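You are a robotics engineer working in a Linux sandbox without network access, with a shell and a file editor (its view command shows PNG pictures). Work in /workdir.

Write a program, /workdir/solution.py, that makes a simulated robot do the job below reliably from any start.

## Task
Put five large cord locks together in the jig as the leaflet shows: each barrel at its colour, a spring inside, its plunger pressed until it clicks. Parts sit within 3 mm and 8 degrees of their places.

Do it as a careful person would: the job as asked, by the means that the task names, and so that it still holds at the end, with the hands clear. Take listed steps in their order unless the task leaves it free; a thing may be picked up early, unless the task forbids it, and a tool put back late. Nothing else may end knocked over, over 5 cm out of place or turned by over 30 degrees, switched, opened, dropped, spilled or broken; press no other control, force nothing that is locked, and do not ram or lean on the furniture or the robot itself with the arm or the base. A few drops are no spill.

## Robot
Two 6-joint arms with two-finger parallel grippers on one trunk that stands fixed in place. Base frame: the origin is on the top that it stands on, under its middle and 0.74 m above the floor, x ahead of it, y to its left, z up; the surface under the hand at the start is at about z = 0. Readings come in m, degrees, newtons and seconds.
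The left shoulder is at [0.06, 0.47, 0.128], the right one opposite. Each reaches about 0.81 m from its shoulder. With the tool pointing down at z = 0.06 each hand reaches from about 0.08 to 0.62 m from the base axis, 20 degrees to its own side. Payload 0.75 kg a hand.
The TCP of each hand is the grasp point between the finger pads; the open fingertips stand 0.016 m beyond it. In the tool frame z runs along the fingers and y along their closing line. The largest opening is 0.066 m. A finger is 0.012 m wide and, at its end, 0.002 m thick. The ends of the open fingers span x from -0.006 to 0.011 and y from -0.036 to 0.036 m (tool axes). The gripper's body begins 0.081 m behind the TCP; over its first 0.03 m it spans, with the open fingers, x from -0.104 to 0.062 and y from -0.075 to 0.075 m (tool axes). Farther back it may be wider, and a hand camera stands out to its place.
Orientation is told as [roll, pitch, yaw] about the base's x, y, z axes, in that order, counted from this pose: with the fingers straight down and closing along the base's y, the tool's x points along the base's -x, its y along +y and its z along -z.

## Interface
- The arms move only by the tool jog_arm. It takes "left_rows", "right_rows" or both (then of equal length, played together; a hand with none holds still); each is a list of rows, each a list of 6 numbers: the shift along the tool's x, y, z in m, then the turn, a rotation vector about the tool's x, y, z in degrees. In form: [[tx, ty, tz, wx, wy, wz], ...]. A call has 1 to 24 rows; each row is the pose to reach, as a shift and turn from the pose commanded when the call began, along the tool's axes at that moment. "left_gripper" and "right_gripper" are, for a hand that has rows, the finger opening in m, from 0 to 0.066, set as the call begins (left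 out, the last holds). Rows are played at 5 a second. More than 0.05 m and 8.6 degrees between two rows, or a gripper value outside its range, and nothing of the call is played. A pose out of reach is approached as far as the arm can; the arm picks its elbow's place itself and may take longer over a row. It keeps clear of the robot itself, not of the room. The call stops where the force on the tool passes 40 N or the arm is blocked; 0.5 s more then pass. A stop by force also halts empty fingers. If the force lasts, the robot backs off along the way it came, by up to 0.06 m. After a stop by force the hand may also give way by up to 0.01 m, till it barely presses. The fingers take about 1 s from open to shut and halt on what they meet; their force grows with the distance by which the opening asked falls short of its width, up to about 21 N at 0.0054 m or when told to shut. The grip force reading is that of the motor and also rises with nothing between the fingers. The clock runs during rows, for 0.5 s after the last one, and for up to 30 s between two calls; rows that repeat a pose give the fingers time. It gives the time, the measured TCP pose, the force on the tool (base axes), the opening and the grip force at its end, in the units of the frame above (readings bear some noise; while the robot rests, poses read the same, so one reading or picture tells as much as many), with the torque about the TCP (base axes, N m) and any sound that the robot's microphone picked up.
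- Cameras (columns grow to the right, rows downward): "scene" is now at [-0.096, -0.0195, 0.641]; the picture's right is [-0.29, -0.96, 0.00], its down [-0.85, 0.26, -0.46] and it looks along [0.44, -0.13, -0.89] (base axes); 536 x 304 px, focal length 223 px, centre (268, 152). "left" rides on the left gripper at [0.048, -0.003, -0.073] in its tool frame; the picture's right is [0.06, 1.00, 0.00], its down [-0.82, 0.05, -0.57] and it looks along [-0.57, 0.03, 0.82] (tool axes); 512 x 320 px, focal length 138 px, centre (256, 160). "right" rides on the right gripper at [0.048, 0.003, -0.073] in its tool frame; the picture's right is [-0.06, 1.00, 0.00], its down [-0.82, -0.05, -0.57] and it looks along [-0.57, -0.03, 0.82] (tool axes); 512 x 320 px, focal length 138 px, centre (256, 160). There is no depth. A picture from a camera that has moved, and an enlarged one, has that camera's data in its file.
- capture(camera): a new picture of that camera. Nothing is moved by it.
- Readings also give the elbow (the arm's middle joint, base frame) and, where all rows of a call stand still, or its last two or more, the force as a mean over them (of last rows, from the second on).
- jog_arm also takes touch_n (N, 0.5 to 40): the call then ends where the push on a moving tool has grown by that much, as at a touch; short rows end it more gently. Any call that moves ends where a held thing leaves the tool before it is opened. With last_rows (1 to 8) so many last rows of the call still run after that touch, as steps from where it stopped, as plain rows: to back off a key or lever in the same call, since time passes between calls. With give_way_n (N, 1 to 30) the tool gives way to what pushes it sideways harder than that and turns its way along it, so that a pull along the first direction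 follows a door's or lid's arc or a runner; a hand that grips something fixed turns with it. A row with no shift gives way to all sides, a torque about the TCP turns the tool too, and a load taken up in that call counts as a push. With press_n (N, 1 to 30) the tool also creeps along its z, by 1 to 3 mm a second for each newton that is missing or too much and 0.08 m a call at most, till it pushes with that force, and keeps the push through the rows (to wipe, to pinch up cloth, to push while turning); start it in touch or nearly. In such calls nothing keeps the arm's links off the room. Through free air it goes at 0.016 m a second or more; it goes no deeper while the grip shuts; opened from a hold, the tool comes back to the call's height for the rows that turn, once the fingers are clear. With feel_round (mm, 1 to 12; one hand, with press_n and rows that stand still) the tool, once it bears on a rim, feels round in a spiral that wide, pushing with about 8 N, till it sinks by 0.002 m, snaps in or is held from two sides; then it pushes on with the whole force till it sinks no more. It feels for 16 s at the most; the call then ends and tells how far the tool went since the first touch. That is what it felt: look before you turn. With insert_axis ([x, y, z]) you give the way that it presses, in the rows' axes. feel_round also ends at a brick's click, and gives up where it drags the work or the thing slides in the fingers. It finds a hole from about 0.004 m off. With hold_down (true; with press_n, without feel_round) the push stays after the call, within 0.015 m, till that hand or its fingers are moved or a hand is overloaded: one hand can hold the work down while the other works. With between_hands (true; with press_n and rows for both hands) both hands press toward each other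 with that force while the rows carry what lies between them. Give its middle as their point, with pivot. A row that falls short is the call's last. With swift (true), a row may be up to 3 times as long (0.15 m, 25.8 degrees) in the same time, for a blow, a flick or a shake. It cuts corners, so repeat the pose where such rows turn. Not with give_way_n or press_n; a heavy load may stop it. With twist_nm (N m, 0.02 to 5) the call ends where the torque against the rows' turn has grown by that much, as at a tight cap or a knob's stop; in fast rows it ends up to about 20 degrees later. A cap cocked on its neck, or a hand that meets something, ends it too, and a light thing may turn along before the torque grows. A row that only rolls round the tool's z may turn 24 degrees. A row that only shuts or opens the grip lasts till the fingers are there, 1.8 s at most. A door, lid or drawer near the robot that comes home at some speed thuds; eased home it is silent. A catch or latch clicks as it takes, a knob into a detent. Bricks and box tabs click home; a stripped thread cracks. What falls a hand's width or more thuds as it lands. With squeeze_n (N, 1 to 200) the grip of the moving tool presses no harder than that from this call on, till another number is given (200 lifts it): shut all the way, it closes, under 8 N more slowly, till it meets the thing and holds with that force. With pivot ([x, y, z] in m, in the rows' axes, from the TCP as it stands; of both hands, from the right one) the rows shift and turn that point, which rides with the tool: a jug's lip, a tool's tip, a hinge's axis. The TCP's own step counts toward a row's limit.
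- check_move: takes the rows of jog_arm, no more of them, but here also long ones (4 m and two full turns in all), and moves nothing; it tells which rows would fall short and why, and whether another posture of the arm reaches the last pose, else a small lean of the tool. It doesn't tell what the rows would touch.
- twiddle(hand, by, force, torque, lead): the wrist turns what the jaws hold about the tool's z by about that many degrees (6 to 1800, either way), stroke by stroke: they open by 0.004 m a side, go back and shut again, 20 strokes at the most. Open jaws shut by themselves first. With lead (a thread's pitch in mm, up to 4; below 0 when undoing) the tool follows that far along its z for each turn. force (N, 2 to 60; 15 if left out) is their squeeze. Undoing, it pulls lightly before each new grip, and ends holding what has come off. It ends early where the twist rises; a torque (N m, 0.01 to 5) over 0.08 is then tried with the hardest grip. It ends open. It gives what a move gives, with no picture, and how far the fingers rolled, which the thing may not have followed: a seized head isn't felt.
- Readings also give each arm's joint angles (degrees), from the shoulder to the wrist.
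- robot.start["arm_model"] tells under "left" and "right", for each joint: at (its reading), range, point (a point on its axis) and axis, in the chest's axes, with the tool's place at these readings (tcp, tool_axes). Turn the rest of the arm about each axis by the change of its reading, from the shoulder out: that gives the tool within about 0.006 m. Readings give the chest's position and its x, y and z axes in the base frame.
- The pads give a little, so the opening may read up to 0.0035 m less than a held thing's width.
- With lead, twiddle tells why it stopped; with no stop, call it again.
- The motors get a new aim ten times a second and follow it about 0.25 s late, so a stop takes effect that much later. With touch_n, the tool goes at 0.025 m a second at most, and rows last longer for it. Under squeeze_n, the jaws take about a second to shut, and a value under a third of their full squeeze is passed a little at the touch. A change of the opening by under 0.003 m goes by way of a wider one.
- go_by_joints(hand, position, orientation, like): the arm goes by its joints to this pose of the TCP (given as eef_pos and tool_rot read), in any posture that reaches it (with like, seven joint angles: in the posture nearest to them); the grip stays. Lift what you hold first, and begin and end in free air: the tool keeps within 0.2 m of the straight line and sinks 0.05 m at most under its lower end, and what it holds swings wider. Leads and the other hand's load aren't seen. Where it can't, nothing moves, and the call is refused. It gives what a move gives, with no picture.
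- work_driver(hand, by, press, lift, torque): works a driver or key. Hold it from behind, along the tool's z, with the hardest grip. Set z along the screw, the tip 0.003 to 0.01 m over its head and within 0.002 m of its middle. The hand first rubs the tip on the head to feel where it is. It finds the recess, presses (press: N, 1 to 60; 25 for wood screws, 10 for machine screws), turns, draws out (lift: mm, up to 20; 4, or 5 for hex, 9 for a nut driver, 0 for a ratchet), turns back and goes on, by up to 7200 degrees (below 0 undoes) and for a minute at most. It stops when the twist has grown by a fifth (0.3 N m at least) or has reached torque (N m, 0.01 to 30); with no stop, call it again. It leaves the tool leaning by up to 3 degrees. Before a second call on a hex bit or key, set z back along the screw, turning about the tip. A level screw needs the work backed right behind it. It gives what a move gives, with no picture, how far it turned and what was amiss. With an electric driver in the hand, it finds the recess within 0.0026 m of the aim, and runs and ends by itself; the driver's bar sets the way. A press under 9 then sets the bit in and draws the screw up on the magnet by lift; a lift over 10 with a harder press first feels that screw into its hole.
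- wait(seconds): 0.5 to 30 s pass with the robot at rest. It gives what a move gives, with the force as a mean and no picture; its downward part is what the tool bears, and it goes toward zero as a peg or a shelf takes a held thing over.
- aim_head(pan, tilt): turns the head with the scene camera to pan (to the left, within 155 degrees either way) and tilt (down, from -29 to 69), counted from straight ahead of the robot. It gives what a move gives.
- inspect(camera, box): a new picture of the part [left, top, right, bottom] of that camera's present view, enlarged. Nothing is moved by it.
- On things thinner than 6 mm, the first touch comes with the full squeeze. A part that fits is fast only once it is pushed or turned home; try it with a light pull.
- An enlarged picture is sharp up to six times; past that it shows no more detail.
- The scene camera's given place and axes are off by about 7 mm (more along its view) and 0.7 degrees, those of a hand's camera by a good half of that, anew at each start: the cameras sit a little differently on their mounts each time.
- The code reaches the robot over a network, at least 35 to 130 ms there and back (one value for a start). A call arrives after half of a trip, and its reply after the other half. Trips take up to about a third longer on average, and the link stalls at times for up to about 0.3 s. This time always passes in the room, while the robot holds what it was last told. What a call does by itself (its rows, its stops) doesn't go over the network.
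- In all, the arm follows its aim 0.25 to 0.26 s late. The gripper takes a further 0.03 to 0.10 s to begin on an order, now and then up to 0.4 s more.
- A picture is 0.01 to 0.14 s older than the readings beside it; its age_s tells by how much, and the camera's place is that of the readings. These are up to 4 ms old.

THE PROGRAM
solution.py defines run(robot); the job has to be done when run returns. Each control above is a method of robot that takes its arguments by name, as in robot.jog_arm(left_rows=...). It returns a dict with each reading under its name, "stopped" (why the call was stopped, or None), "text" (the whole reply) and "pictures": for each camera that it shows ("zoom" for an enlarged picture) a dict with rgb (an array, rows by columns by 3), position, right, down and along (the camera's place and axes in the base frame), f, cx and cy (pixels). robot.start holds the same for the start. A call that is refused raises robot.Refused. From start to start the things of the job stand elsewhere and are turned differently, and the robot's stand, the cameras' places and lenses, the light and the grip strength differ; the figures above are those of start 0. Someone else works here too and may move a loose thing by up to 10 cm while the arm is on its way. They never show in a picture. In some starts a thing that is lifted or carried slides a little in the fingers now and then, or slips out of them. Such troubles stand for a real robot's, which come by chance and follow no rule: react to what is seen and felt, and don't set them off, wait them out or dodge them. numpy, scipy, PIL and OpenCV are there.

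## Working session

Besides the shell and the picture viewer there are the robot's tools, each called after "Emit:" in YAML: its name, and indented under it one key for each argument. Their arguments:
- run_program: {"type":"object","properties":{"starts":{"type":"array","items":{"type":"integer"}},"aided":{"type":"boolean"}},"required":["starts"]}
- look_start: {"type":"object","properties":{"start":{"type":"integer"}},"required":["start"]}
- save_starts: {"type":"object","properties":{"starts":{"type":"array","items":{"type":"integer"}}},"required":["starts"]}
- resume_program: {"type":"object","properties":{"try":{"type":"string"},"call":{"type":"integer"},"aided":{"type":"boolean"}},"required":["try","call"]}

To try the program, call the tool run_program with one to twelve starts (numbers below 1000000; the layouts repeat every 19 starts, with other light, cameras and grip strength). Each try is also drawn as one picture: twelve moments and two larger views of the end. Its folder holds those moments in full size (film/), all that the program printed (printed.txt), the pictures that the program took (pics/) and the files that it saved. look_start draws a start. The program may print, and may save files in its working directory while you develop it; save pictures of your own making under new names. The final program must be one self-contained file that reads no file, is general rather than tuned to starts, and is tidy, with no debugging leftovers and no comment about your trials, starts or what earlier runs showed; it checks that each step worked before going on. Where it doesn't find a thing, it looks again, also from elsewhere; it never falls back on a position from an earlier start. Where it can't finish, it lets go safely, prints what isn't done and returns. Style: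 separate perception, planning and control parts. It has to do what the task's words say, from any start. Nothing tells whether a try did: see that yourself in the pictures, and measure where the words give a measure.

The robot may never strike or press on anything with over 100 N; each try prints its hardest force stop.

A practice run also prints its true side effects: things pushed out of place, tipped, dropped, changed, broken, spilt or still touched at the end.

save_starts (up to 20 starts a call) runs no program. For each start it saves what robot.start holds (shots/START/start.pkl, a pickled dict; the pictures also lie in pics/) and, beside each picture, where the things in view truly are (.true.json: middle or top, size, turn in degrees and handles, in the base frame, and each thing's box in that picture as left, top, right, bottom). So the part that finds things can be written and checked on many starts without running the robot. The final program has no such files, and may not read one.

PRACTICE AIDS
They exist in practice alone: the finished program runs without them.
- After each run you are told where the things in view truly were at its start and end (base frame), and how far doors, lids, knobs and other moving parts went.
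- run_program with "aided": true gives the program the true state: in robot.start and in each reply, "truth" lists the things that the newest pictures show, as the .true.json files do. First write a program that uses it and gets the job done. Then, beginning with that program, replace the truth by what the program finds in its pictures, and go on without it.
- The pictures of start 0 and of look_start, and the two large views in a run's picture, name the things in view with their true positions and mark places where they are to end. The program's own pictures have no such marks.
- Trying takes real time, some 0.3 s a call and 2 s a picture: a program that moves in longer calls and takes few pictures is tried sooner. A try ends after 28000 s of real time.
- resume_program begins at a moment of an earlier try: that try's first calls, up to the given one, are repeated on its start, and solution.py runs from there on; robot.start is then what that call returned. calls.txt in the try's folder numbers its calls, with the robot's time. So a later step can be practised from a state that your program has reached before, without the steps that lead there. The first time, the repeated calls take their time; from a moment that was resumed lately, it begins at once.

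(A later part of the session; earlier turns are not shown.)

```bash
cd /workdir && ls && ls src dev && wc -l src/* && cat src/00_head.py src/10_geo.py src/20_edges.py src/25_parts.py
```

```text
dev
pics
runs
shots
solution.py
src
start0
dev:
a.png
b.png
ba.py
ba_base.py
ba_fing.py
ba_parts.py
ba_plate.py
base.py
basek.py
build.sh
det0.py
det1.py
fit0.py
fr.py
kin.py
kinfit.py
lay.py
lib.py
m.png
mont.py
mt.py
plate1.py
plate_ba.pkl
reach.py
rec.py
rect.py
show.py
t1.py
tr.py
x_data.py
x_first.py
x_survey.py

src:
00_head.py
10_geo.py
20_edges.py
25_parts.py
30_view.py
35_calib.py
40_find.py
45_bench.py
50_control.py
60_plan.py
70_job.py
   19 src/00_head.py
   85 src/10_geo.py
  113 src/20_edges.py
   81 src/25_parts.py
  181 src/30_view.py
  158 src/35_calib.py
  155 src/40_find.py
  167 src/45_bench.py
  144 src/50_control.py
  181 src/60_plan.py
  193 src/70_job.py
 1477 total
"""Put five cord locks together in the jig, in the leaflet's order.

The file has four parts: geometry (poses and the shapes of the parts), perception
(finding and measuring things in pictures), control (the soft arms) and planning
(grasps, the steps of the job and their checks). Lengths are in metres.
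"""
import copy
import itertools
from typing import NamedTuple

import cv2
import numpy as np
from scipy.spatial.transform import Rotation

MM = 0.001
DEG = np.pi / 180
COLOURS = ("red", "yellow", "green", "blue", "white")


# ----------------------------------------------------------------------------------
# Geometry: poses
# ----------------------------------------------------------------------------------

def pose(position=(0, 0, 0), rotation=None):
    T = np.eye(4)
    T[:3, 3] = position
    if rotation is not None:
        T[:3, :3] = rotation
    return T


def turn(vector):
    return cv2.Rodrigues(np.asarray(vector, float))[0]


def turn_vector(R):
    sine = np.array([R[2, 1] - R[1, 2], R[0, 2] - R[2, 0], R[1, 0] - R[0, 1]]) / 2
    cosine, size = (np.trace(R) - 1) / 2, np.sqrt(sine @ sine)
    if cosine < -0.9:
        return Rotation.from_matrix(R).as_rotvec()
    return sine * np.arctan2(size, cosine) / max(size, 1e-12)


def flat(x, y, z=0.0, yaw=0.0):
    """The pose of something upright."""
    return pose((x, y, z), turn((0, 0, yaw)))


def inverse(T):
    return pose(-T[:3, :3].T @ T[:3, 3], T[:3, :3].T)


def carry(T, points):
    return np.asarray(points) @ T[:3, :3].T + T[:3, 3]


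def nudge(step):
    """The pose made of a shift and a rotation vector."""
    return pose(step[:3], turn(step[3:]))


def difference(A, B):
    """Shift and rotation vector that lead from A to B, in A's axes."""
    D = inverse(A) @ B
    return np.concatenate([D[:3, 3], turn_vector(D[:3, :3])])


def yaw_of(T):
    return np.arctan2(T[1, 0], T[0, 0])


def tilt_of(T):
    return np.arccos(np.clip(T[2, 2], -1, 1))


def wrap(angle, period=2 * np.pi):
    return (angle + period / 2) % period - period / 2


def norm(v):
    return np.linalg.norm(v, axis=-1)


def unit(v):
    return v / np.maximum(norm(v)[..., None], 1e-12)


def between(A, B, share):
    return A @ nudge(share * difference(A, B))


def raised(T, height):
    return pose((0, 0, height)) @ T


def levelled(T, z=0.0):
    return flat(T[0, 3], T[1, 3], z, yaw_of(T))


def spread(shift, angle):
    """Six uncertainties, from millimetres and degrees."""
    return np.concatenate([np.broadcast_to(shift, 3) * MM, np.broadcast_to(angle, 3) * DEG])


# ----------------------------------------------------------------------------------
# Geometry: shapes, as points along their edges (drawn in millimetres)
# ----------------------------------------------------------------------------------

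def oval(a, b, z, power=2.0, x=0.0, y=0.0, corners=32):
    t = (np.arange(corners) + 0.5) * 2 * np.pi / corners
    c, s = np.cos(t), np.sin(t)
    r = (abs(c) ** power + abs(s) ** power) ** (-1 / power)
    return np.c_[x + a * r * c, y + b * r * s, np.full(corners, z)]


def oblong(a, b, z, x=0.0, y=0.0):
    return np.array([(x + a, y - b, z), (x + a, y + b, z), (x - a, y + b, z), (x - a, y - b, z)])


def through(a, b, z, power=2.0, x=0.0, y=0.0, clear=True):
    """A test whether sight lines pass through a level oval, or else past it."""
    def test(points, eye):
        share = (z - points[:, 2:]) / (eye[2] - points[:, 2:])
        crossing = (points + share * (eye - points))[:, :2]
        inside = (abs((crossing - (x, y)) / (a, b)) ** power).sum(1) < 1
        return (inside == clear) | (share[:, 0] <= 0) | (share[:, 0] >= 1)
    return test


class Edges:
    """Points along straight pieces, each with the normals of the two faces that meet there."""

    def __init__(self, starts, ends, faces, sharp, spacing, test=None):
        counts = np.maximum(np.round(norm(ends - starts) / spacing), 1).astype(int)
        piece = np.repeat(np.arange(len(starts)), counts)
        share = np.concatenate([(np.arange(n) + 0.5) / n for n in counts])[:, None]
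        self.points = starts[piece] + share * (ends - starts)[piece]
        self.tangents = unit(ends - starts)[piece]
        self.faces, self.sharp, self.test = faces[piece], sharp[piece], test

    def seen(self, eye):
        facing = (self.faces * (eye - self.points)[:, None]).sum(2) > 0
        shown = (facing[:, 0] != facing[:, 1]) | (facing[:, 0] & self.sharp)
        return shown & self.test(self.points, eye) if self.test else shown


def skin(loops, spacing, test=None, soft=(), hidden=()):
    """The edges of a surface over level loops: upward for a body, downward for a hole.

    Soft loops show only as an outline, hidden ones not at all.
    """
    loops = np.array(loops, float)
    ahead = np.roll(loops, -1, 1)
    along, middle = ahead - loops, (ahead + loops) / 2
    bands = unit(np.cross(along[:-1] + along[1:], middle[1:] - middle[:-1]))
    rise = np.sign(np.diff(loops[:, 0, 2]))
    caps = [np.broadcast_to((0, 0, s), bands[:1].shape) for s in (-rise[0], rise[-1])]
    capped = np.concatenate([caps[0], bands, caps[1]])
    pieces = []
    for i in set(range(len(loops))) - set(hidden):
        sharp = np.full(len(loops[i]), i not in soft)
        pieces.append((loops[i], ahead[i], np.stack([capped[i], capped[i + 1]], 1), sharp))
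    for i, band in enumerate(bands):
        faces = np.stack([np.roll(band, 1, 0), band], 1)
        if abs(loops[i + 1, 0, 2] - loops[i, 0, 2]) > spacing:
            pieces.append((loops[i], loops[i + 1], faces, faces.prod(1).sum(1) < 0.5))
    return Edges(*map(np.concatenate, zip(*pieces)), spacing, test)


def marks(corners, spacing, normal=(0, 0, 1), test=None):
    """A line drawn on a face."""
    corners = np.array(corners, float)
    n = len(corners) - 1
    faces = np.broadcast_to(np.array(normal, float), (n, 2, 3))
    return Edges(corners[:-1], corners[1:], faces, np.ones(n, bool), spacing, test)


class Shape:
    """The edges of a thing, and the corners of the convex lumps with which it hides others."""

    def __init__(self, name, groups, lumps, power=2.0):
        self.name, self.groups = name, groups
        self.points = np.concatenate([g.points for g in groups]) * MM
        self.tangents = np.concatenate([g.tangents for g in groups])
        self.lumps = [np.concatenate(lump) * MM for lump in lumps]
        self.corners = np.concatenate(self.lumps)
        self.size = np.ptp(self.corners, axis=0)
        self.baffles = []
        for low, high in ((lump.min(0), lump.max(0)) for lump in self.lumps):
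            half, middle = (high - low)[:2] / 2 - 0.2 * MM, (high + low)[:2] / 2
            self.baffles += [through(*half, z, power, *middle, clear=False)
                             for z in np.linspace(low[2], high[2], 4)[1:]]

    def seen(self, eye):
        return np.concatenate([g.seen(eye / MM) for g in self.groups])


class Assembly:
    """Shapes that stand together, each at its offset, and hide one another."""

    def __init__(self, name, members):
        self.name, self.members = name, members
        self.points = np.concatenate([shape.points + offset for shape, offset in members])
        self.tangents = np.concatenate([shape.tangents for shape, _ in members])
        self.lumps = [lump + offset for shape, offset in members for lump in shape.lumps]
        self.corners = np.concatenate(self.lumps)
        self.owners = np.repeat(range(len(members)), [len(shape.points) for shape, _ in members])

    def seen(self, eye):
        seen = np.concatenate([shape.seen(eye - offset) for shape, offset in self.members])
        for index, (shape, offset) in enumerate(self.members):
            for passes in shape.baffles:
                others = seen & (self.owners != index)
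                seen[others] = passes(self.points[others] - offset, eye - offset)
        return seen


# The barrels, plungers and pockets share one rounded-oblong section.
POWER = 2.5
BASE_TOP, PIN_TOP, PLATE_TOP = 18.0, 38.0, 14.0
BARREL_TOP, PLUNGER_TOP, PLUNGER_NECK, SPRING_TOP = 31.7, 30.6, 20.9, 15.0
SPRING_SEAT, PLUNGER_SEAT = 1.5, 16.0
POCKETS, ROW = 36.0 * np.arange(-2, 3), 2.5
PINS = ((-101.1, 4.0), (103.1, 6.0))


def section(a, b, steps, x=0.0, y=0.0, power=POWER, corners=32):
    """Loops of one section, each widened by so much and at such a height."""
    return [oval(a + more, b + more, z, power, x, y, corners) for more, z in steps]


def cross_holes(a, b, z, test=None):
    t = np.linspace(0, 2 * np.pi, 13)
    x = 4 * np.cos(t)
    y = b * (1 - abs(x / a) ** POWER) ** (1 / POWER)
    return [marks(np.c_[x, side * y, z + 4 * np.sin(t)], 5, (0, side, 0), test) for side in (-1, 1)]


def base_shape():
    block = [oblong(124.9 + d, 37.0 + d, z) for d, z in ((-0.7, 0), (0, 0.7), (0, 17.3), (-0.7, 18))]
    steps = ((0, BASE_TOP), (0, PIN_TOP - 1.6), (-1.5, PIN_TOP))
    pins = [section(r, r, steps, x, power=2, corners=16) for x, r in PINS]
    groups = [skin(block, 4, soft=range(4))] + [skin(pin, 2.5) for pin in pins]
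    return Shape("base", groups, [block] + pins, power=30)


def plate_shape():
    top = PLATE_TOP
    block = [oblong(116.9, 23.4, z) for z in (0, top)]
    groups = [skin(block, 4)]
    for x in POCKETS:
        tab = [(x - 10, -23, top), (x - 10, -13.6, top), (x + 10, -13.6, top), (x + 10, -23, top)]
        pocket = section(13.25, 10.25, ((1, top), (0, top - 1), (0, 0)), x, ROW, corners=24)
        mouth = through(13.35, 10.35, top - 1, POWER, x, ROW)
        groups += [marks(tab, 2.5), skin(pocket, 20, mouth, soft=(1, 2))]
    return Shape("nest plate", groups, [block], power=30)


def barrel_shape():
    top = BARREL_TOP
    steps = ((-0.8, 0), (0, 0.8), (0, top), (-1.3, top + 0.01), (-2.05, top - 1.05), (-2.05, top - 2))
    loops = section(13, 10, steps)
    groups = [skin(loops, 2.5, soft=(0, 1), hidden=(5,))] + cross_holes(13, 10, 23)
    return Shape("barrel", groups, [loops[:3]], POWER)


def plunger_shape():
    head = section(13, 10, ((0, PLUNGER_NECK), (0, PLUNGER_TOP - 2.1), (-0.95, PLUNGER_TOP)))
    stem = section(10.55, 7.58, ((-1, 0), (0, 1), (0, PLUNGER_NECK)))
    past = through(13, 10, PLUNGER_NECK, POWER, clear=False)
    groups = [skin(head, 2.5, soft=(1,)), skin(stem, 2.5, past, soft=(0, 1), hidden=(2,))]
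    return Shape("plunger", groups + cross_holes(10.55, 7.58, 11.9, past), [head, stem], POWER)


def spring_shape():
    loops = section(5.9, 5.9, ((0, 0.5), (0, SPRING_TOP - 0.6)), power=2, corners=24)
    return Shape("spring", [skin(loops, 1.2, soft=(0, 1))], [loops])


def fingers_shape(opening):
    """The two fingers in the tool's frame, as their camera sees them."""
    tip = [(7.9, 0, 16), (-1.8, 0, 16), (-12.6, 3, -14)]
    back = [(7.9, 2.4, 16), (12.5, 11.7, -6)]
    wedge = tip + back + [(-1.8, 2.4, 16), (18, 23, -32), (-24, 6, -45), (-24, 40, -45)]
    knuckle = [(x, y, z) for x, z in ((20, -28), (24, -50), (-20, -45)) for y in (12, 120)]
    groups, lumps = [], []
    for side in (-1, 1):
        def put(points):
            return (np.array(points, float) + (0, opening / MM / 2, 0)) * (1, side, 1)
        groups += [marks(put(line), 1.5, (0, 0, -1)) for line in (tip, back)]
        lumps += [[put(wedge)], [put(knuckle)]]
    return Shape("fingers", groups, lumps)


BASE, PLATE = base_shape(), plate_shape()
BARREL, PLUNGER, SPRING = barrel_shape(), plunger_shape(), spring_shape()
```

```bash
cd /workdir && cat src/30_view.py src/35_calib.py
```

```text
# ----------------------------------------------------------------------------------
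# Perception: fitting shapes to the edges in a picture
# ----------------------------------------------------------------------------------

def camera_pose(picture):
    axes = np.array([picture[name] for name in ("right", "down", "along")]).T
    return pose(picture["position"], Rotation.from_matrix(axes).as_matrix())


class View:
    """A picture with its camera: `read` is where the robot puts it, `place` where it is."""

    def __init__(self, picture, rig, joints=None, read=None):
        self.rgb, self.f = np.asarray(picture["rgb"]), picture["f"]
        self.centre = np.array([picture["cx"], picture["cy"]]) - 0.5
        self.size = np.array(self.rgb.shape[1::-1])
        self.rig, self.joints = rig, joints
        self.read = camera_pose(picture) if read is None else read
        self.tone = cv2.GaussianBlur(16 * np.sqrt(self.rgb.astype(np.float32) + 8), (0, 0), 0.8)
        self.covered = np.zeros(self.rgb.shape[:2], np.uint8)
        self.update()

    def update(self):
        self.place = self.rig.place(self.read, self.joints)
        self.back = inverse(self.place)

    def part(self, pixel, reach):
        """The same view, cut down to the surroundings of a pixel."""
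        low = np.clip(np.round(pixel - reach), 0, self.size - 8).astype(int)
        high = np.clip(np.round(pixel + reach), low + 8, self.size).astype(int)
        part, window = copy.copy(self), (slice(low[1], high[1]), slice(low[0], high[0]))
        part.rgb, part.tone, part.covered = self.rgb[window], self.tone[window], self.covered[window]
        part.centre, part.size = self.centre - low, high - low
        return part

    def pixels(self, points):
        local = carry(self.back, points)
        return local[..., :2] / np.maximum(local[..., 2:], MM) * self.f + self.centre

    def ground(self, pixels, z=0.0):
        """Where the sight lines of these pixels come down to the height z."""
        slopes = (np.asarray(pixels) - self.centre) / self.f
        rays = np.insert(slopes, 2, 1.0, axis=-1) @ self.place[:3, :3].T
        eye = self.place[:3, 3]
        return eye + rays * (z - eye[2]) / np.minimum(rays[..., 2:], -1e-3)

    def scale(self, T):
        """Pixels to a metre at this pose."""
        return self.f / norm(T[:3, 3] - self.place[:3, 3])

    def box(self, points, margin):
        """The part of the picture that holds these points, at most six times enlarged."""
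        pixels = np.clip(self.pixels(points), 0, self.size)
        pad = margin * self.scale(pose(np.mean(points, 0)))
        low, high = pixels.min(0) - pad, pixels.max(0) + pad
        size = self.size * np.clip(((high - low) / self.size).max(), 1 / 6, 1)
        corner = np.clip((low + high - size) / 2, 0, self.size - size)
        return np.round(np.r_[corner, corner + size]).astype(int).tolist()

    def cover(self, shape, T, margin=1.0 * MM):
        """Leave out what lies behind this shape."""
        width = int(min(2 * margin * self.scale(T) + 3, 60))
        for lump in shape.lumps:
            corners = np.clip(self.pixels(carry(T, lump)), -9000, 9000)
            hull = cv2.convexHull(np.round(corners).astype(np.int32))
            cv2.fillConvexPoly(self.covered, hull, 1)
            cv2.polylines(self.covered, [hull], True, 1, width)

    def shows(self, pixels):
        inside = ((pixels > 3) & (pixels < self.size - 4)).all(-1)
        index = np.where(inside[..., None], pixels + 0.5, 0).astype(int)
        return inside & (self.covered[index[..., 1], index[..., 0]] == 0)

    def sample(self, image, pixels):
        grid = pixels.astype(np.float32).reshape(len(pixels), -1, 2)
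        values = cv2.remap(image, grid, None, cv2.INTER_LINEAR, borderMode=cv2.BORDER_REPLICATE)
        return values.reshape(*pixels.shape[:-1], -1)

    def outline(self, shape, T):
        """The edge points of a shape that face the camera, their pixels and their normals."""
        seen = shape.seen(carry(inverse(T), self.place[:3, 3]))
        points = shape.points[seen]
        pixels = self.pixels(carry(T, points))
        tangents = unit(self.pixels(carry(T, points + 1e-4 * shape.tangents[seen])) - pixels)
        return points, pixels, tangents[:, ::-1] * (1, -1)

    def steps(self, pixels, normals, reach):
        """The steps in colour along each normal: how far off they lie, and how strong."""
        offsets = np.arange(-reach - 1, reach + 1.01, 0.5)
        across = offsets[None, :, None, None] * normals[:, None, None]
        along = np.array([-2.0, 0, 2])[:, None] * (normals[:, ::-1] * (-1, 1))[:, None, None]
        profile = self.sample(self.tone, pixels[:, None, None] + across + along).mean(2)
        slope = norm(profile[:, 2:] - profile[:, :-2])
        a, b, c = slope[:, :-2], slope[:, 1:-1], slope[:, 2:]
        peak = (b > a) & (b >= c)
        where = offsets[2:-2] + 0.25 * (a - c) / np.minimum(a - 2 * b + c, -1e-6)
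        return np.where(peak, where, 0), np.where(peak, b, 0)

    def motion(self, T, points, normals):
        """How fast edge points move along their normals as the pose is nudged."""
        local = carry(self.back @ T, points)
        depth = local[:, 2:]
        push = np.c_[normals, -(normals * local[:, :2] / depth).sum(1)] * self.f / depth
        push = push @ (self.back @ T)[:3, :3]
        return np.c_[push, np.cross(points, push)]


class Fit(NamedTuple):
    shape: Shape
    pose: np.ndarray
    quality: float
    covariance: np.ndarray


def fit(view, shape, guess, slack, blurs=(4, 2.5, 1.5, 1), start=None, faint=5.0):
    """Pull a shape onto the picture's edges; slack tells how far it may be from the guess."""
    T, prior = guess if start is None else start, np.diag(slack ** -2.0)
    for blur in blurs:
        points, pixels, normals = view.outline(shape, T)
        shown = view.shows(pixels)
        if shown.sum() < 12:
            return Fit(shape, guess, 0.0, np.diag(slack ** 2))
        points, pixels, normals = points[shown], pixels[shown], normals[shown]
        where, strength = view.steps(pixels, normals, int(3 * blur + 1))
        strength = strength ** 2 / (strength ** 2 + faint ** 2)
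        for _ in range(6):
            gaps = where - ((view.pixels(carry(T, points)) - pixels) * normals).sum(1)[:, None]
            match = strength * np.exp(-0.5 * (gaps / blur) ** 2)
            total = match.sum(1)
            weight = total / (total + 0.2) * min(1, 100 / len(points)) / blur ** 4
            gap = (match * gaps).sum(1) / (total + 1e-9)
            J = view.motion(T, points, normals)
            H = J.T @ (J * weight[:, None]) + prior
            T = T @ nudge(np.linalg.solve(H, J.T @ (weight * gap) - prior @ difference(guess, T)))
    return Fit(shape, T, match.max(1).mean(), np.linalg.inv(H))


def edge_maps(tone, blur, faint):
    """For eight directions, how near each pixel is to an edge of that direction."""
    gx, gy = cv2.Sobel(tone, cv2.CV_32F, 1, 0) / 8, cv2.Sobel(tone, cv2.CV_32F, 0, 1) / 8
    xx, xy, yy = (cv2.GaussianBlur(v.sum(2), (0, 0), 1.0) for v in (gx * gx, gx * gy, gy * gy))
    disc = cv2.getStructuringElement(cv2.MORPH_ELLIPSE, (2 * int(blur) + 1,) * 2)
    maps = []
    for angle in np.arange(8) * np.pi / 4:
        power = np.maximum((xx - yy) * np.cos(angle) + 2 * xy * np.sin(angle), 0)
        edge = power / (power + faint ** 2) * (power / (xx + yy + 1e-6)) ** 2
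        maps.append(cv2.GaussianBlur(cv2.dilate(edge.astype(np.float32), disc), (0, 0), blur / 2))
    return np.array(maps)


def search(view, shape, starts, reach, slack, blur=3.0, faint=5.0, keep=3):
    """Slide a shape from each start over a grid that reaches so far; the best fit."""
    step = 1.5 * blur / view.scale(starts[0])
    extent = norm(shape.points).max() + max(reach)
    if view.size.max() > 600:
        view = view.part(view.pixels(starts[0][:3, 3]), 1.3 * extent * view.scale(starts[0]))
    maps = edge_maps(view.tone, blur, faint)
    counts = np.ceil(np.array(reach) / (step * np.array([1, 1, 2]))).astype(int)
    axes = [np.linspace(-r, r, 2 * n + 1) for r, n in zip(reach, counts)]
    shifts = np.stack(np.meshgrid(*axes), -1).reshape(-1, 3)
    found = []
    for T in starts:
        points, _, normals = view.outline(shape, T)
        every = slice(None, None, len(points) // 120 + 1)
        ways = np.round(np.arctan2(normals[every, 1], normals[every, 0]) * 8 / np.pi).astype(int) % 8
        pixels = view.pixels(carry(T, points[every]) + shifts[:, None])
        shown = view.shows(pixels)
        index = np.where(shown[..., None], pixels + 0.5, 0).astype(int)
        scores = np.where(shown, maps[ways, index[..., 1], index[..., 0]], 0.2).mean(1)
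        found.append((scores.max(), pose(shifts[scores.argmax()]) @ T))
    found.sort(key=lambda item: -item[0])
    blurs = (1.3 * blur, blur, (blur + 1) / 2, 1.3, 1)
    fits = [fit(view, shape, T, slack, blurs, faint=faint) for _, T in found[:keep]]
    return max(fits, key=lambda f: f.quality)


def turned(T, angles):
    """The pose turned about the vertical by each of these degrees."""
    return [pose(T[:3, 3], turn((0, 0, a * DEG)) @ T[:3, :3]) for a in angles]


# ----------------------------------------------------------------------------------
# Perception: where the cameras and the hands truly are
# ----------------------------------------------------------------------------------

class Chain:
    """The six joints of an arm, from the robot's own model of it."""

    def __init__(self, start, side):
        model = start["arm_model"][side]
        self.used = [i for i, (low, high) in enumerate(model["range"]) if high > low]
        self.home, self.limits = (np.array(model[key])[self.used] * DEG for key in ("at", "range"))
        self.points = np.array(model["point"])[self.used] + start["chest position"]
        self.axes = unit(np.array(model["axis"])[self.used])
        axes = Rotation.from_matrix(np.array(model["tool_axes"]).T).as_matrix()
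        self.tool = pose(np.add(model["tcp"], start["chest position"]), axes)
        self.shoulder = self.points[1]

    def walk(self, joints):
        """The tool's pose, and each joint's point and axis."""
        R, shift, points, axes = np.eye(3), np.zeros(3), [], []
        for point, axis, angle in zip(self.points, self.axes, joints - self.home):
            points.append(R @ point + shift)
            axes.append(R @ axis)
            R = R @ turn(axis * angle)
            shift = points[-1] - R @ point
        return pose(shift, R) @ self.tool, np.array(points), np.array(axes)

    def forward(self, joints):
        return self.walk(joints)[0]

    def jacobian(self, joints):
        T, points, axes = self.walk(joints)
        return T, np.c_[np.cross(axes, T[:3, 3] - points), axes].T

    def solve(self, target, joints=None):
        """The joint angles for a pose of the tool, or None."""
        if joints is None:
            joints = self.home.copy()
            now, then = (T[:2, 3] - self.shoulder[:2] for T in (self.tool, target))
            swing = wrap(np.arctan2(then[1], then[0]) - np.arctan2(now[1], now[0]))
            joints[0] += swing * self.axes[0, 2]
            joints[5] += wrap(yaw_of(target) - yaw_of(self.tool) - swing) * np.sign(self.axes[5, 2])
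        for _ in range(40):
            T, J = self.jacobian(joints)
            gap = np.r_[target[:3, 3] - T[:3, 3], turn_vector(target[:3, :3] @ T[:3, :3].T)]
            if abs(gap).max() < 1e-6:
                return wrap(joints)
            step = np.linalg.solve(J.T @ J + 1e-7 * np.eye(6), J.T @ gap)
            joints = joints + step * min(1, 0.3 / abs(step).max())
            joints[2] = max(joints[2], self.limits[2, 0])
        return None

    def levers(self, joints):
        """About how hard the arm's own weight turns each joint."""
        T, points, axes = self.walk(joints)
        masses = np.array([points[2], (points[2] + points[4]) / 2, (points[4] + T[:3, 3]) / 2])
        borne = np.array([[1, 1, 1], [1, 1, 1], [0, 1, 1], [0, 0, 1], [0, 0, 1], [0, 0, 0]])
        arms = ((borne * (0.25, 0.35, 0.4))[..., None] * (masses - points[:, None])).sum(1)
        return axes[:, 1] * arms[:, 0] - axes[:, 0] * arms[:, 1]


class Rig:
    """A camera's flaws: how it sits and, on an arm, the joints' offsets and their sag."""

    def __init__(self, chain=None):
        self.chain = chain
        if chain is None:
            slack = spread((7, 7, 12), 0.8)
        else:
            slack = np.r_[spread((3, 3, 6), 0.6), np.full(6, 2.5 * DEG), np.full(4, 5 * DEG)]
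        self.flaws, self.expected = np.zeros(len(slack)), np.zeros(len(slack))
        self.trust = np.diag(slack ** -2.0)

    def offsets(self, joints, flaws=None):
        flaws = self.flaws if flaws is None else flaws
        return flaws[6:12] + np.r_[0, flaws[12:], 0] * self.chain.levers(joints)

    def correction(self, joints, flaws=None):
        """What leads from a pose as read to the true one."""
        true = self.chain.forward(joints + self.offsets(joints, flaws))
        return true @ inverse(self.chain.forward(joints))

    def place(self, read, joints, flaws=None):
        flaws = self.flaws if flaws is None else flaws
        seated = read @ nudge(flaws[:6])
        return seated if self.chain is None else self.correction(joints, flaws) @ seated

    def seat(self, mount, seen, covariance):
        """Take in where the camera has seen its own fingers."""
        J = np.array([difference(np.eye(4), mount @ nudge(d) @ inverse(mount))
                      for d in 1e-5 * np.eye(6)]) / 1e-5
        trust = J @ np.linalg.inv(covariance + np.diag(spread(0.2, 0.2) ** 2)) @ J.T
        pull = self.trust[:6, :6] @ self.expected[:6] + trust @ difference(mount, inverse(seen))
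        self.trust[:6, :6] += trust
        self.expected[:6] = self.flaws[:6] = np.linalg.solve(self.trust[:6, :6], pull)


class Sighting:
    """How a camera saw something that stands on the table at an x, y and yaw."""

    def __init__(self, view, landmark, found, values):
        self.rig, self.read, self.joints = view.rig, view.read, view.joints
        self.landmark, self.seen = landmark, view.back @ found.pose
        self.oblong = found.shape is not SPRING
        covariance = 2 * found.covariance + np.diag(spread(0.3, 0.15) ** 2)
        self.weight = np.linalg.inv(np.linalg.cholesky(covariance))
        changed = [self.misfit(values + d) for d in 1e-5 * np.eye(len(values))]
        self.slopes = (np.array(changed) - self.misfit(values)) / 1e-5

    def misfit(self, values):
        seen = self.rig.place(self.read, self.joints, values[3:]) @ self.seen
        yaw = yaw_of(seen) + wrap(values[2] - yaw_of(seen), np.pi) * self.oblong
        return self.weight @ difference(seen, flat(values[0], values[1], 0, yaw))


class Calibration:
    """Finds the flaws that make all sightings agree on things standing on the table."""

    def __init__(self, rigs):
        self.rigs, self.sightings, self.landmarks = rigs, [], {}

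    def record(self, view, landmark, found):
        seen = np.r_[found.pose[:2, 3], yaw_of(found.pose)]
        self.landmarks.setdefault(landmark, seen)
        self.sightings.append(Sighting(view, landmark, found, np.r_[seen, view.rig.flaws]))

    def add(self, view, landmark, found):
        """Learn from a fit, and give its pose as it then stands."""
        self.record(view, landmark, found)
        self.solve()
        view.update()
        return self.latest(landmark)

    def latest(self, landmark):
        """Where the last sighting puts a thing, by all that is known now."""
        s = [s for s in self.sightings if s.landmark is landmark][-1]
        return s.rig.place(s.read, s.joints) @ s.seen

    def solve(self, rounds=5):
        blocks = {**{rig: rig.flaws for rig in self.rigs}, **self.landmarks}
        ends = np.cumsum([len(block) for block in blocks.values()])
        slots = {key: np.arange(end - len(blocks[key]), end) for key, end in zip(blocks, ends)}
        for _ in range(rounds):
            H, pull = np.eye(ends[-1]), np.zeros(ends[-1])
            for rig in self.rigs:
                H[np.ix_(slots[rig], slots[rig])] += rig.trust
                pull[slots[rig]] += rig.trust @ (rig.expected - rig.flaws)
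            for s in self.sightings:
                slot = np.r_[slots[s.landmark], slots[s.rig]]
                misfit = s.misfit(np.r_[blocks[s.landmark], s.rig.flaws])
                belief = 1 / np.sqrt(1 + misfit @ misfit / 9)
                H[np.ix_(slot, slot)] += belief * s.slopes @ s.slopes.T
                pull[slot] -= belief * s.slopes @ misfit
            step = np.linalg.solve(H, pull)
            for key, block in blocks.items():
                block += step[slots[key]]
```

```bash
cd /workdir && cat src/40_find.py src/45_bench.py
```

```text
# ----------------------------------------------------------------------------------
# Perception: finding the things on the table
# ----------------------------------------------------------------------------------

# Log ratios red to green and green to blue, less those of the table. Metal counts as white.
TINTS = {"red": (0.85, -0.35), "yellow": (0.05, 0.75), "green": (-0.7, 0.05),
         "blue": (-0.65, -0.8), "white": (-0.17, -0.26)}
TABLE = np.array([(x, y, 0) for x in np.linspace(0.08, 0.45, 20) for y in np.linspace(-0.35, 0.35, 30)])


def chroma(rgb):
    logs = np.log(cv2.GaussianBlur(rgb, (0, 0), 1.0).astype(np.float32) + 12)
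    return logs[..., :2] - logs[..., 1:]


def colour_names(tints):
    """For each tint the index of its colour, or -1 for the table."""
    references = np.array([TINTS[colour] for colour in COLOURS], np.float32)
    along = tints @ unit(references).T
    best = along.argmax(-1)
    strength = along.max(-1) / norm(references)[best]
    white = COLOURS.index("white")
    best = np.where((best == COLOURS.index("blue")) & (strength < 0.6), white, best)
    best = np.where((best == white) & (along[..., white] > 0.62), COLOURS.index("blue"), best)
    return np.where(along.max(-1) > np.where(best == white, 0.13, 0.33), best, -1)


def silhouette(view, shape, T, window):
    mask = np.zeros(view.covered[window].shape, np.uint8)
    for lump in shape.lumps:
        corners = view.pixels(carry(T, lump)) - (window[1].start, window[0].start)
        cv2.fillConvexPoly(mask, cv2.convexHull(np.round(corners * 8).astype(np.int32)), 1, shift=3)
    return mask


def disc(size):
    return cv2.getStructuringElement(cv2.MORPH_ELLIPSE, (int(size) | 1,) * 2)


def filling(view, shape, T, mask):
    """How much better a mask fills a shape's silhouette than the band round it."""
    band = 4 * MM * view.scale(T)
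    corners = view.pixels(carry(T, shape.corners))
    low = np.clip(corners.min(0) - band, 0, view.size - 2).astype(int)
    high = np.clip(corners.max(0) + band, low + 1, view.size).astype(int)
    window = slice(low[1], high[1]), slice(low[0], high[0])
    inside, free = silhouette(view, shape, T, window), view.covered[window] == 0
    round_it = cv2.dilate(inside, disc(2 * band)) - cv2.dilate(inside, disc(band / 2))
    within, outside = (mask[window][(area > 0) & free] for area in (inside, round_it))
    return within.sum() / max(len(within), 0.5 * inside.sum(), 1) - outside.sum() / max(len(outside), 1)


def tint_at(view, points):
    """The tint that most of these points have, or None if they don't show."""
    pixels = view.pixels(points)
    pixels = pixels[view.shows(pixels)]
    return np.median(view.sample(chroma(view.rgb), pixels), 0) if len(pixels) else None


def colour_gaps(tint):
    """How unlike each of the five colours a tint is."""
    references = np.array([TINTS[colour] for colour in COLOURS])
    shares = np.clip(references @ tint / norm(references) ** 2, 0.6, 2.5)
    return norm(tint - shares[:, None] * references)


class Survey:
    """Finds things anywhere in a view of the table, first by colour and then by shape."""

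    CELL = 4 * MM
    GRID = np.stack(np.meshgrid(np.arange(-0.12, 0.7, CELL), np.arange(-0.62, 0.62, CELL)), -1)

    def __init__(self, view):
        self.view, self.tint = view, tint_at(view, TABLE)
        self.names = colour_names(chroma(view.rgb) - self.tint)
        self.slack = spread((10, 10, 2), (1, 1, 10))

    def plan(self, z, mask):
        """A mask of the picture, laid out on the level at this height; 1 where it doesn't show."""
        pixels = self.view.pixels(np.insert(self.GRID, 2, z, -1))
        inside = ((pixels > 0) & (pixels < self.view.size)).all(-1)
        return np.where(inside, self.view.sample(mask.astype(np.float32), pixels)[..., 0], 1)

    def block(self, shape):
        """The jig or the plate: the long thing that this shape fits best."""
        cell, (*half, top) = self.CELL, shape.lumps[0].max(0)
        other = self.plan(top, self.names >= 0)
        offsets, peaks = np.stack(np.meshgrid(*[np.arange(-36, 37) * cell] * 2), -1), []
        for yaw in np.arange(0, 180, 4) * DEG:
            outside = (abs(offsets @ turn((0, 0, yaw))[:2, :2]) - half).max(-1)
            inner, rim = outside < 0, (outside > cell) & (outside < 4 * cell)
            score = cv2.filter2D(other, -1, (inner / inner.sum() - rim / rim.sum()).astype(np.float32))
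            best = (score == cv2.dilate(score, disc(15))) & (score > 0.3)
            for row, column in np.argwhere(best[12:-12, 30:-30]) + (12, 30):
                peaks.append((score[row, column], flat(*self.GRID[row, column], 0, yaw)))
        places = []
        for _, T in sorted(peaks, key=lambda peak: -peak[0]):
            if all(norm(T[:2, 3] - P[:2, 3]) > 0.03 for P in places):
                places.append(T)
        fits = [search(self.view, shape, turned(T, way + np.arange(-3, 4)), (0.014, 0.014, 0),
                       spread((10, 10, 10), (1, 1, 3)), keep=2) for T in places[:5] for way in (0, 180)]
        return max((f for f in fits if f.quality > 0.38), key=lambda f: f.quality, default=None)

    def tab_colours(self, plate):
        """The colours of the plate's tabs, from its small hole to its large one."""
        patches = [carry(plate, oblong(5, 2, PLATE_TOP, x, -18.3) * MM) for x in POCKETS]
        gaps = np.array([colour_gaps(tint_at(self.view, patch) - self.tint) for patch in patches])
        order = min(itertools.permutations(range(5)), key=lambda p: gaps[range(5), p].sum())
        return [COLOURS[i] for i in order]

    def backdrop(self):
        """For each row of the grid, the x at which the leaflet or the wall begins."""
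        filled = cv2.morphologyEx(self.plan(0, self.names >= 0), cv2.MORPH_CLOSE, np.ones((3, 3)))
        large = cv2.morphologyEx(cv2.medianBlur(filled, 5), cv2.MORPH_OPEN, np.ones((25, 25)))
        ahead = (large > 0.5) & (self.GRID[..., 0] > 0.25)
        return cv2.erode(np.where(ahead, self.GRID[..., 0], 1.0).min(1), np.ones((9, 1))).ravel()

    def clutter(self):
        """The points of the table that bear something which is not covered in the view."""
        strange = (self.names >= 0) & (self.view.covered == 0)
        return self.GRID[cv2.erode(self.plan(0, strange), np.ones((2, 2))) > 0.5]

    def spots(self, mask, size):
        """The places where a patch of about this size stands out of a mask."""
        pixels = size * self.view.scale(pose(self.view.ground(self.view.size / 2)))
        inner, outer = (cv2.GaussianBlur(mask, (0, 0), pixels * s) for s in (0.3, 0.8))
        score = inner - outer
        peaks = (score == cv2.dilate(score, disc(pixels))) & (score > 0.22) & (inner > 0.5)
        return [pixel for pixel in np.argwhere(peaks)[:, ::-1]
                if (abs(self.view.ground(pixel)[:2] - (0.28, 0)) < (0.34, 0.6)).all()]

    def identify(self, shape, mask, pixel):
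        T = flat(*self.view.ground(pixel, shape.size[2] / 2)[:2])
        view = self.view.part(pixel, 45 * MM * self.view.scale(T))
        starts = turned(T, [0] if shape is SPRING else range(0, 180, 15))
        found = search(view, shape, starts, (7 * MM, 7 * MM, 0), self.slack, blur=1.5)
        return found._replace(quality=found.quality * filling(self.view, shape, found.pose, mask))

    def parts(self, colour, shapes):
        """The best way to account for these shapes among the patches of one colour."""
        mask = ((self.names == COLOURS.index(colour)) & (self.view.covered == 0)).astype(np.float32)
        finds = [self.identify(shape, mask, pixel) for shape in set(shapes)
                 for pixel in self.spots(mask, shape.size[0] + 1 * MM)]
        finds = sorted((f for f in finds if f.quality > 0.3), key=lambda f: -f.quality)

        def gather(first):
            chosen = []
            for f in [first] + finds:
                room = sum(c.shape is f.shape for c in chosen) < shapes.count(f.shape)
                if room and all(norm(f.pose[:2, 3] - c.pose[:2, 3]) > 13 * MM for c in chosen):
                    chosen.append(f)
            return chosen
        return max(map(gather, finds), key=lambda fs: sum(f.quality for f in fs), default=[])


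# ----------------------------------------------------------------------------------
# Perception: what is known of the bench, and the pictures that keep it true
# ----------------------------------------------------------------------------------

class Trouble(Exception):
    """A step did not work."""


class Thing:
    """A thing of the job: where it is, and where in the jig it belongs (in millimetres)."""

    def __init__(self, shape, colour=None, seat=(0, 0, 0)):
        self.shape, self.colour, self.seat = shape, colour, np.array(seat) * MM
        self.pose, self.fitted = None, False
        self.renew()

    def renew(self):
        """Earlier sightings no longer tell where it is."""
        self.landmark = object()

    def __str__(self):
        if self.shape is SPRING:
            return f"spring for the {self.colour} lock"
        return f"{self.colour or ''} {self.shape.name}".strip()


def panorama(robot, rig, pan, tilt):
    """The head camera's view, four times enlarged, pieced together."""
    robot.aim_head(pan=pan, tilt=tilt)
    robot.wait(seconds=1)
    height, width = robot.start["pictures"]["scene"]["rgb"].shape[:2]
    w, h = width // 4, height // 4
    tiles = [[robot.inspect(camera="scene", box=[x, y, x + w, y + h])["pictures"]["zoom"]
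              for x in range(0, 4 * w, w)] for y in range(h // 2, 3 * h, h)]
    rgb = np.vstack([np.hstack([tile["rgb"] for tile in row]) for row in tiles])
    return View({**tiles[0][0], "rgb": rgb}, rig)


class Bench:
    """Keeps track of the jig and the parts."""

    def __init__(self, robot, arms):
        self.robot, self.rig = robot, Rig()
        self.calibration = Calibration([self.rig] + [arm.rig for arm in arms])
        self.jig, self.plate = Thing(BASE), Thing(PLATE, seat=(0, -ROW, BASE_TOP))
        self.parts, self.tints = [self.plate], {}
        self.backdrop = self.clutter = None

    def add_locks(self, colours):
        for shape, z in ((BARREL, 0), (SPRING, SPRING_SEAT), (PLUNGER, PLUNGER_SEAT)):
            self.parts += [Thing(shape, colour, (x, 0, BASE_TOP + z))
                           for colour, x in zip(colours, POCKETS)]

    def record_fitted(self, thing):
        thing.fitted, thing.pose = True, None
        members = [(part.shape, part.seat) for part in self.parts if part.fitted]
        self.jig.shape = Assembly("jig", [(BASE, np.zeros(3))] + members)

    def standing(self):
        return [thing for thing in [self.jig] + self.parts if thing.pose is not None]

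    def survey(self, pan, tilt):
        """Look over the whole table for the jig and for all parts that are not yet in it."""
        view = panorama(self.robot, self.rig, pan, tilt)
        survey = Survey(view)
        for thing in (self.jig, self.plate):
            if not thing.fitted:
                found, thing.pose = survey.block(thing.shape), None
                if found is None:
                    raise Trouble(f"the {thing} isn't in sight")
                thing.renew()
                seen = self.calibration.add(view, thing.landmark, found)
                thing.pose = levelled(seen)
                if thing is self.plate and len(self.parts) == 1:
                    self.add_locks(survey.tab_colours(seen))
                view.cover(thing.shape, seen)
        self.place_parts(survey, [part for part in self.parts[1:] if not part.fitted])
        self.backdrop, self.clutter = survey.backdrop(), survey.clutter()

    def place_parts(self, survey, parts):
        for colour in COLOURS:
            group = [p for p in parts if ("white" if p.shape is SPRING else p.colour) == colour]
            finds = survey.parts(colour, [part.shape for part in group])
            finds.sort(key=lambda f: (inverse(self.jig.pose) @ f.pose)[0, 3])
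            for part in group:
                find = next((f for f in finds if f.shape is part.shape), None)
                finds = [f for f in finds if f is not find]
                part.pose = None
                part.renew()
                if find is not None:
                    part.pose = levelled(find.pose)
                    rough = find.covariance + np.diag(spread(1, 3) ** 2)
                    self.calibration.record(survey.view, part.landmark, find._replace(covariance=rough))
                    survey.view.cover(part.shape, find.pose, 5 * MM)

    def refresh(self):
        """Bring all places up to date with the calibration."""
        for thing in self.standing():
            if thing.landmark in self.calibration.landmarks:
                x, y, yaw = self.calibration.landmarks[thing.landmark]
                thing.pose = flat(x, y, 0, yaw_of(thing.pose) + wrap(yaw - yaw_of(thing.pose), np.pi))

    def look(self, arm, points, margin):
        """A picture from a hand's camera, enlarged round these points, its fingers left out."""
        view = View(arm.lens, arm.rig, arm.joints, arm.read @ arm.mount)
        reply = self.robot.inspect(camera=arm.side, box=view.box(points, margin))
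        view = View(reply["pictures"]["zoom"], arm.rig, arm.joints)
        view.cover(fingers_shape(arm.width), arm.tool, 0.5 * MM)
        return view

    def see_fingers(self, arm):
        """Measure how a camera sits on its hand, and the table's tint in its pictures."""
        fingers = fingers_shape(arm.width)
        view = self.look(arm, carry(arm.tool, fingers.points), 20 * MM)
        view.covered[:] = 0
        found = search(view, fingers, [arm.tool], (0.01, 0.01, 0.014), spread((4, 4, 6), 0.6), 3, 8)
        if found.quality < 0.6:
            raise Trouble(f"the {arm.side} camera doesn't show its fingers")
        arm.rig.seat(arm.mount, view.back @ found.pose, found.covariance)

    def see_block(self, arm, thing, reach, tilt, focus=None):
        """Measure the jig or the plate, which lies at most so far from where it was."""
        points = thing.shape.corners if focus is None else focus
        view = self.look(arm, carry(thing.pose, points), reach)
        if arm.load:
            view.cover(arm.load.shape, arm.tool @ arm.held)
        angle = reach / 0.2 / DEG
        starts = turned(thing.pose, np.linspace(-angle, angle, 2 * int(angle / 2 + 1) + 1))
        slack = spread(np.array([1, 1, 0.6]) * reach / MM, (tilt, tilt, angle))
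        found = search(view, thing.shape, starts, (reach, reach, reach / 2), slack, 4, 8)
        if found.quality < 0.42:
            raise Trouble(f"the {thing} isn't where it was")
        thing.pose = self.calibration.add(view, thing.landmark, found)
        return view

    def confirm_jig(self, arm):
        """Check that the jig has stayed where this hand last saw it."""
        jig = self.jig
        jig.pose = self.calibration.latest(jig.landmark)
        view = self.look(arm, carry(jig.pose, jig.shape.corners), 5 * MM)
        view.cover(arm.load.shape, arm.tool @ arm.held)
        found = search(view, jig.shape, [jig.pose], (0, 0, 0), spread(1.5, 0.5), 3, 8)
        if found.quality < 0.4:
            raise Trouble(f"the {jig} isn't where it was")

    def see_part(self, arm, part, reach):
        """Measure a part on the table, which stands at most so far from where it was."""
        view = self.look(arm, carry(part.pose, part.shape.corners), reach + 4 * MM)
        angles = [0] if part.shape is SPRING else range(-12, 13, 6)
        slack = spread((10, 10, 1.5), (0.6, 0.6, 1 if part.shape is SPRING else 8))
        found = search(view, part.shape, turned(part.pose, angles), (reach, reach, 0), slack, 4, 4)
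        if found.quality < 0.4:
            raise Trouble(f"the {part} isn't where it was")
        part.pose = self.calibration.add(view, part.landmark, found)

    def see_load(self, arm):
        """Measure how the part sits in the fingers."""
        shape, guess = arm.load.shape, arm.tool @ arm.held
        view = self.look(arm, carry(guess, shape.corners), 6 * MM)
        slack = spread((2, 0.7, 2), (1, 4, 1 if shape is SPRING else 2))
        starts = [guess @ nudge(np.array([0, 0, 0, 0, a * DEG, 0])) for a in (0, -5, 5)]
        found = search(view, shape, starts, (3 * MM,) * 3, slack, 4, 4)
        if found.quality < 0.35:
            raise Trouble(f"the {arm.load} doesn't show in the fingers")
        arm.held = inverse(arm.tool) @ found.pose
```

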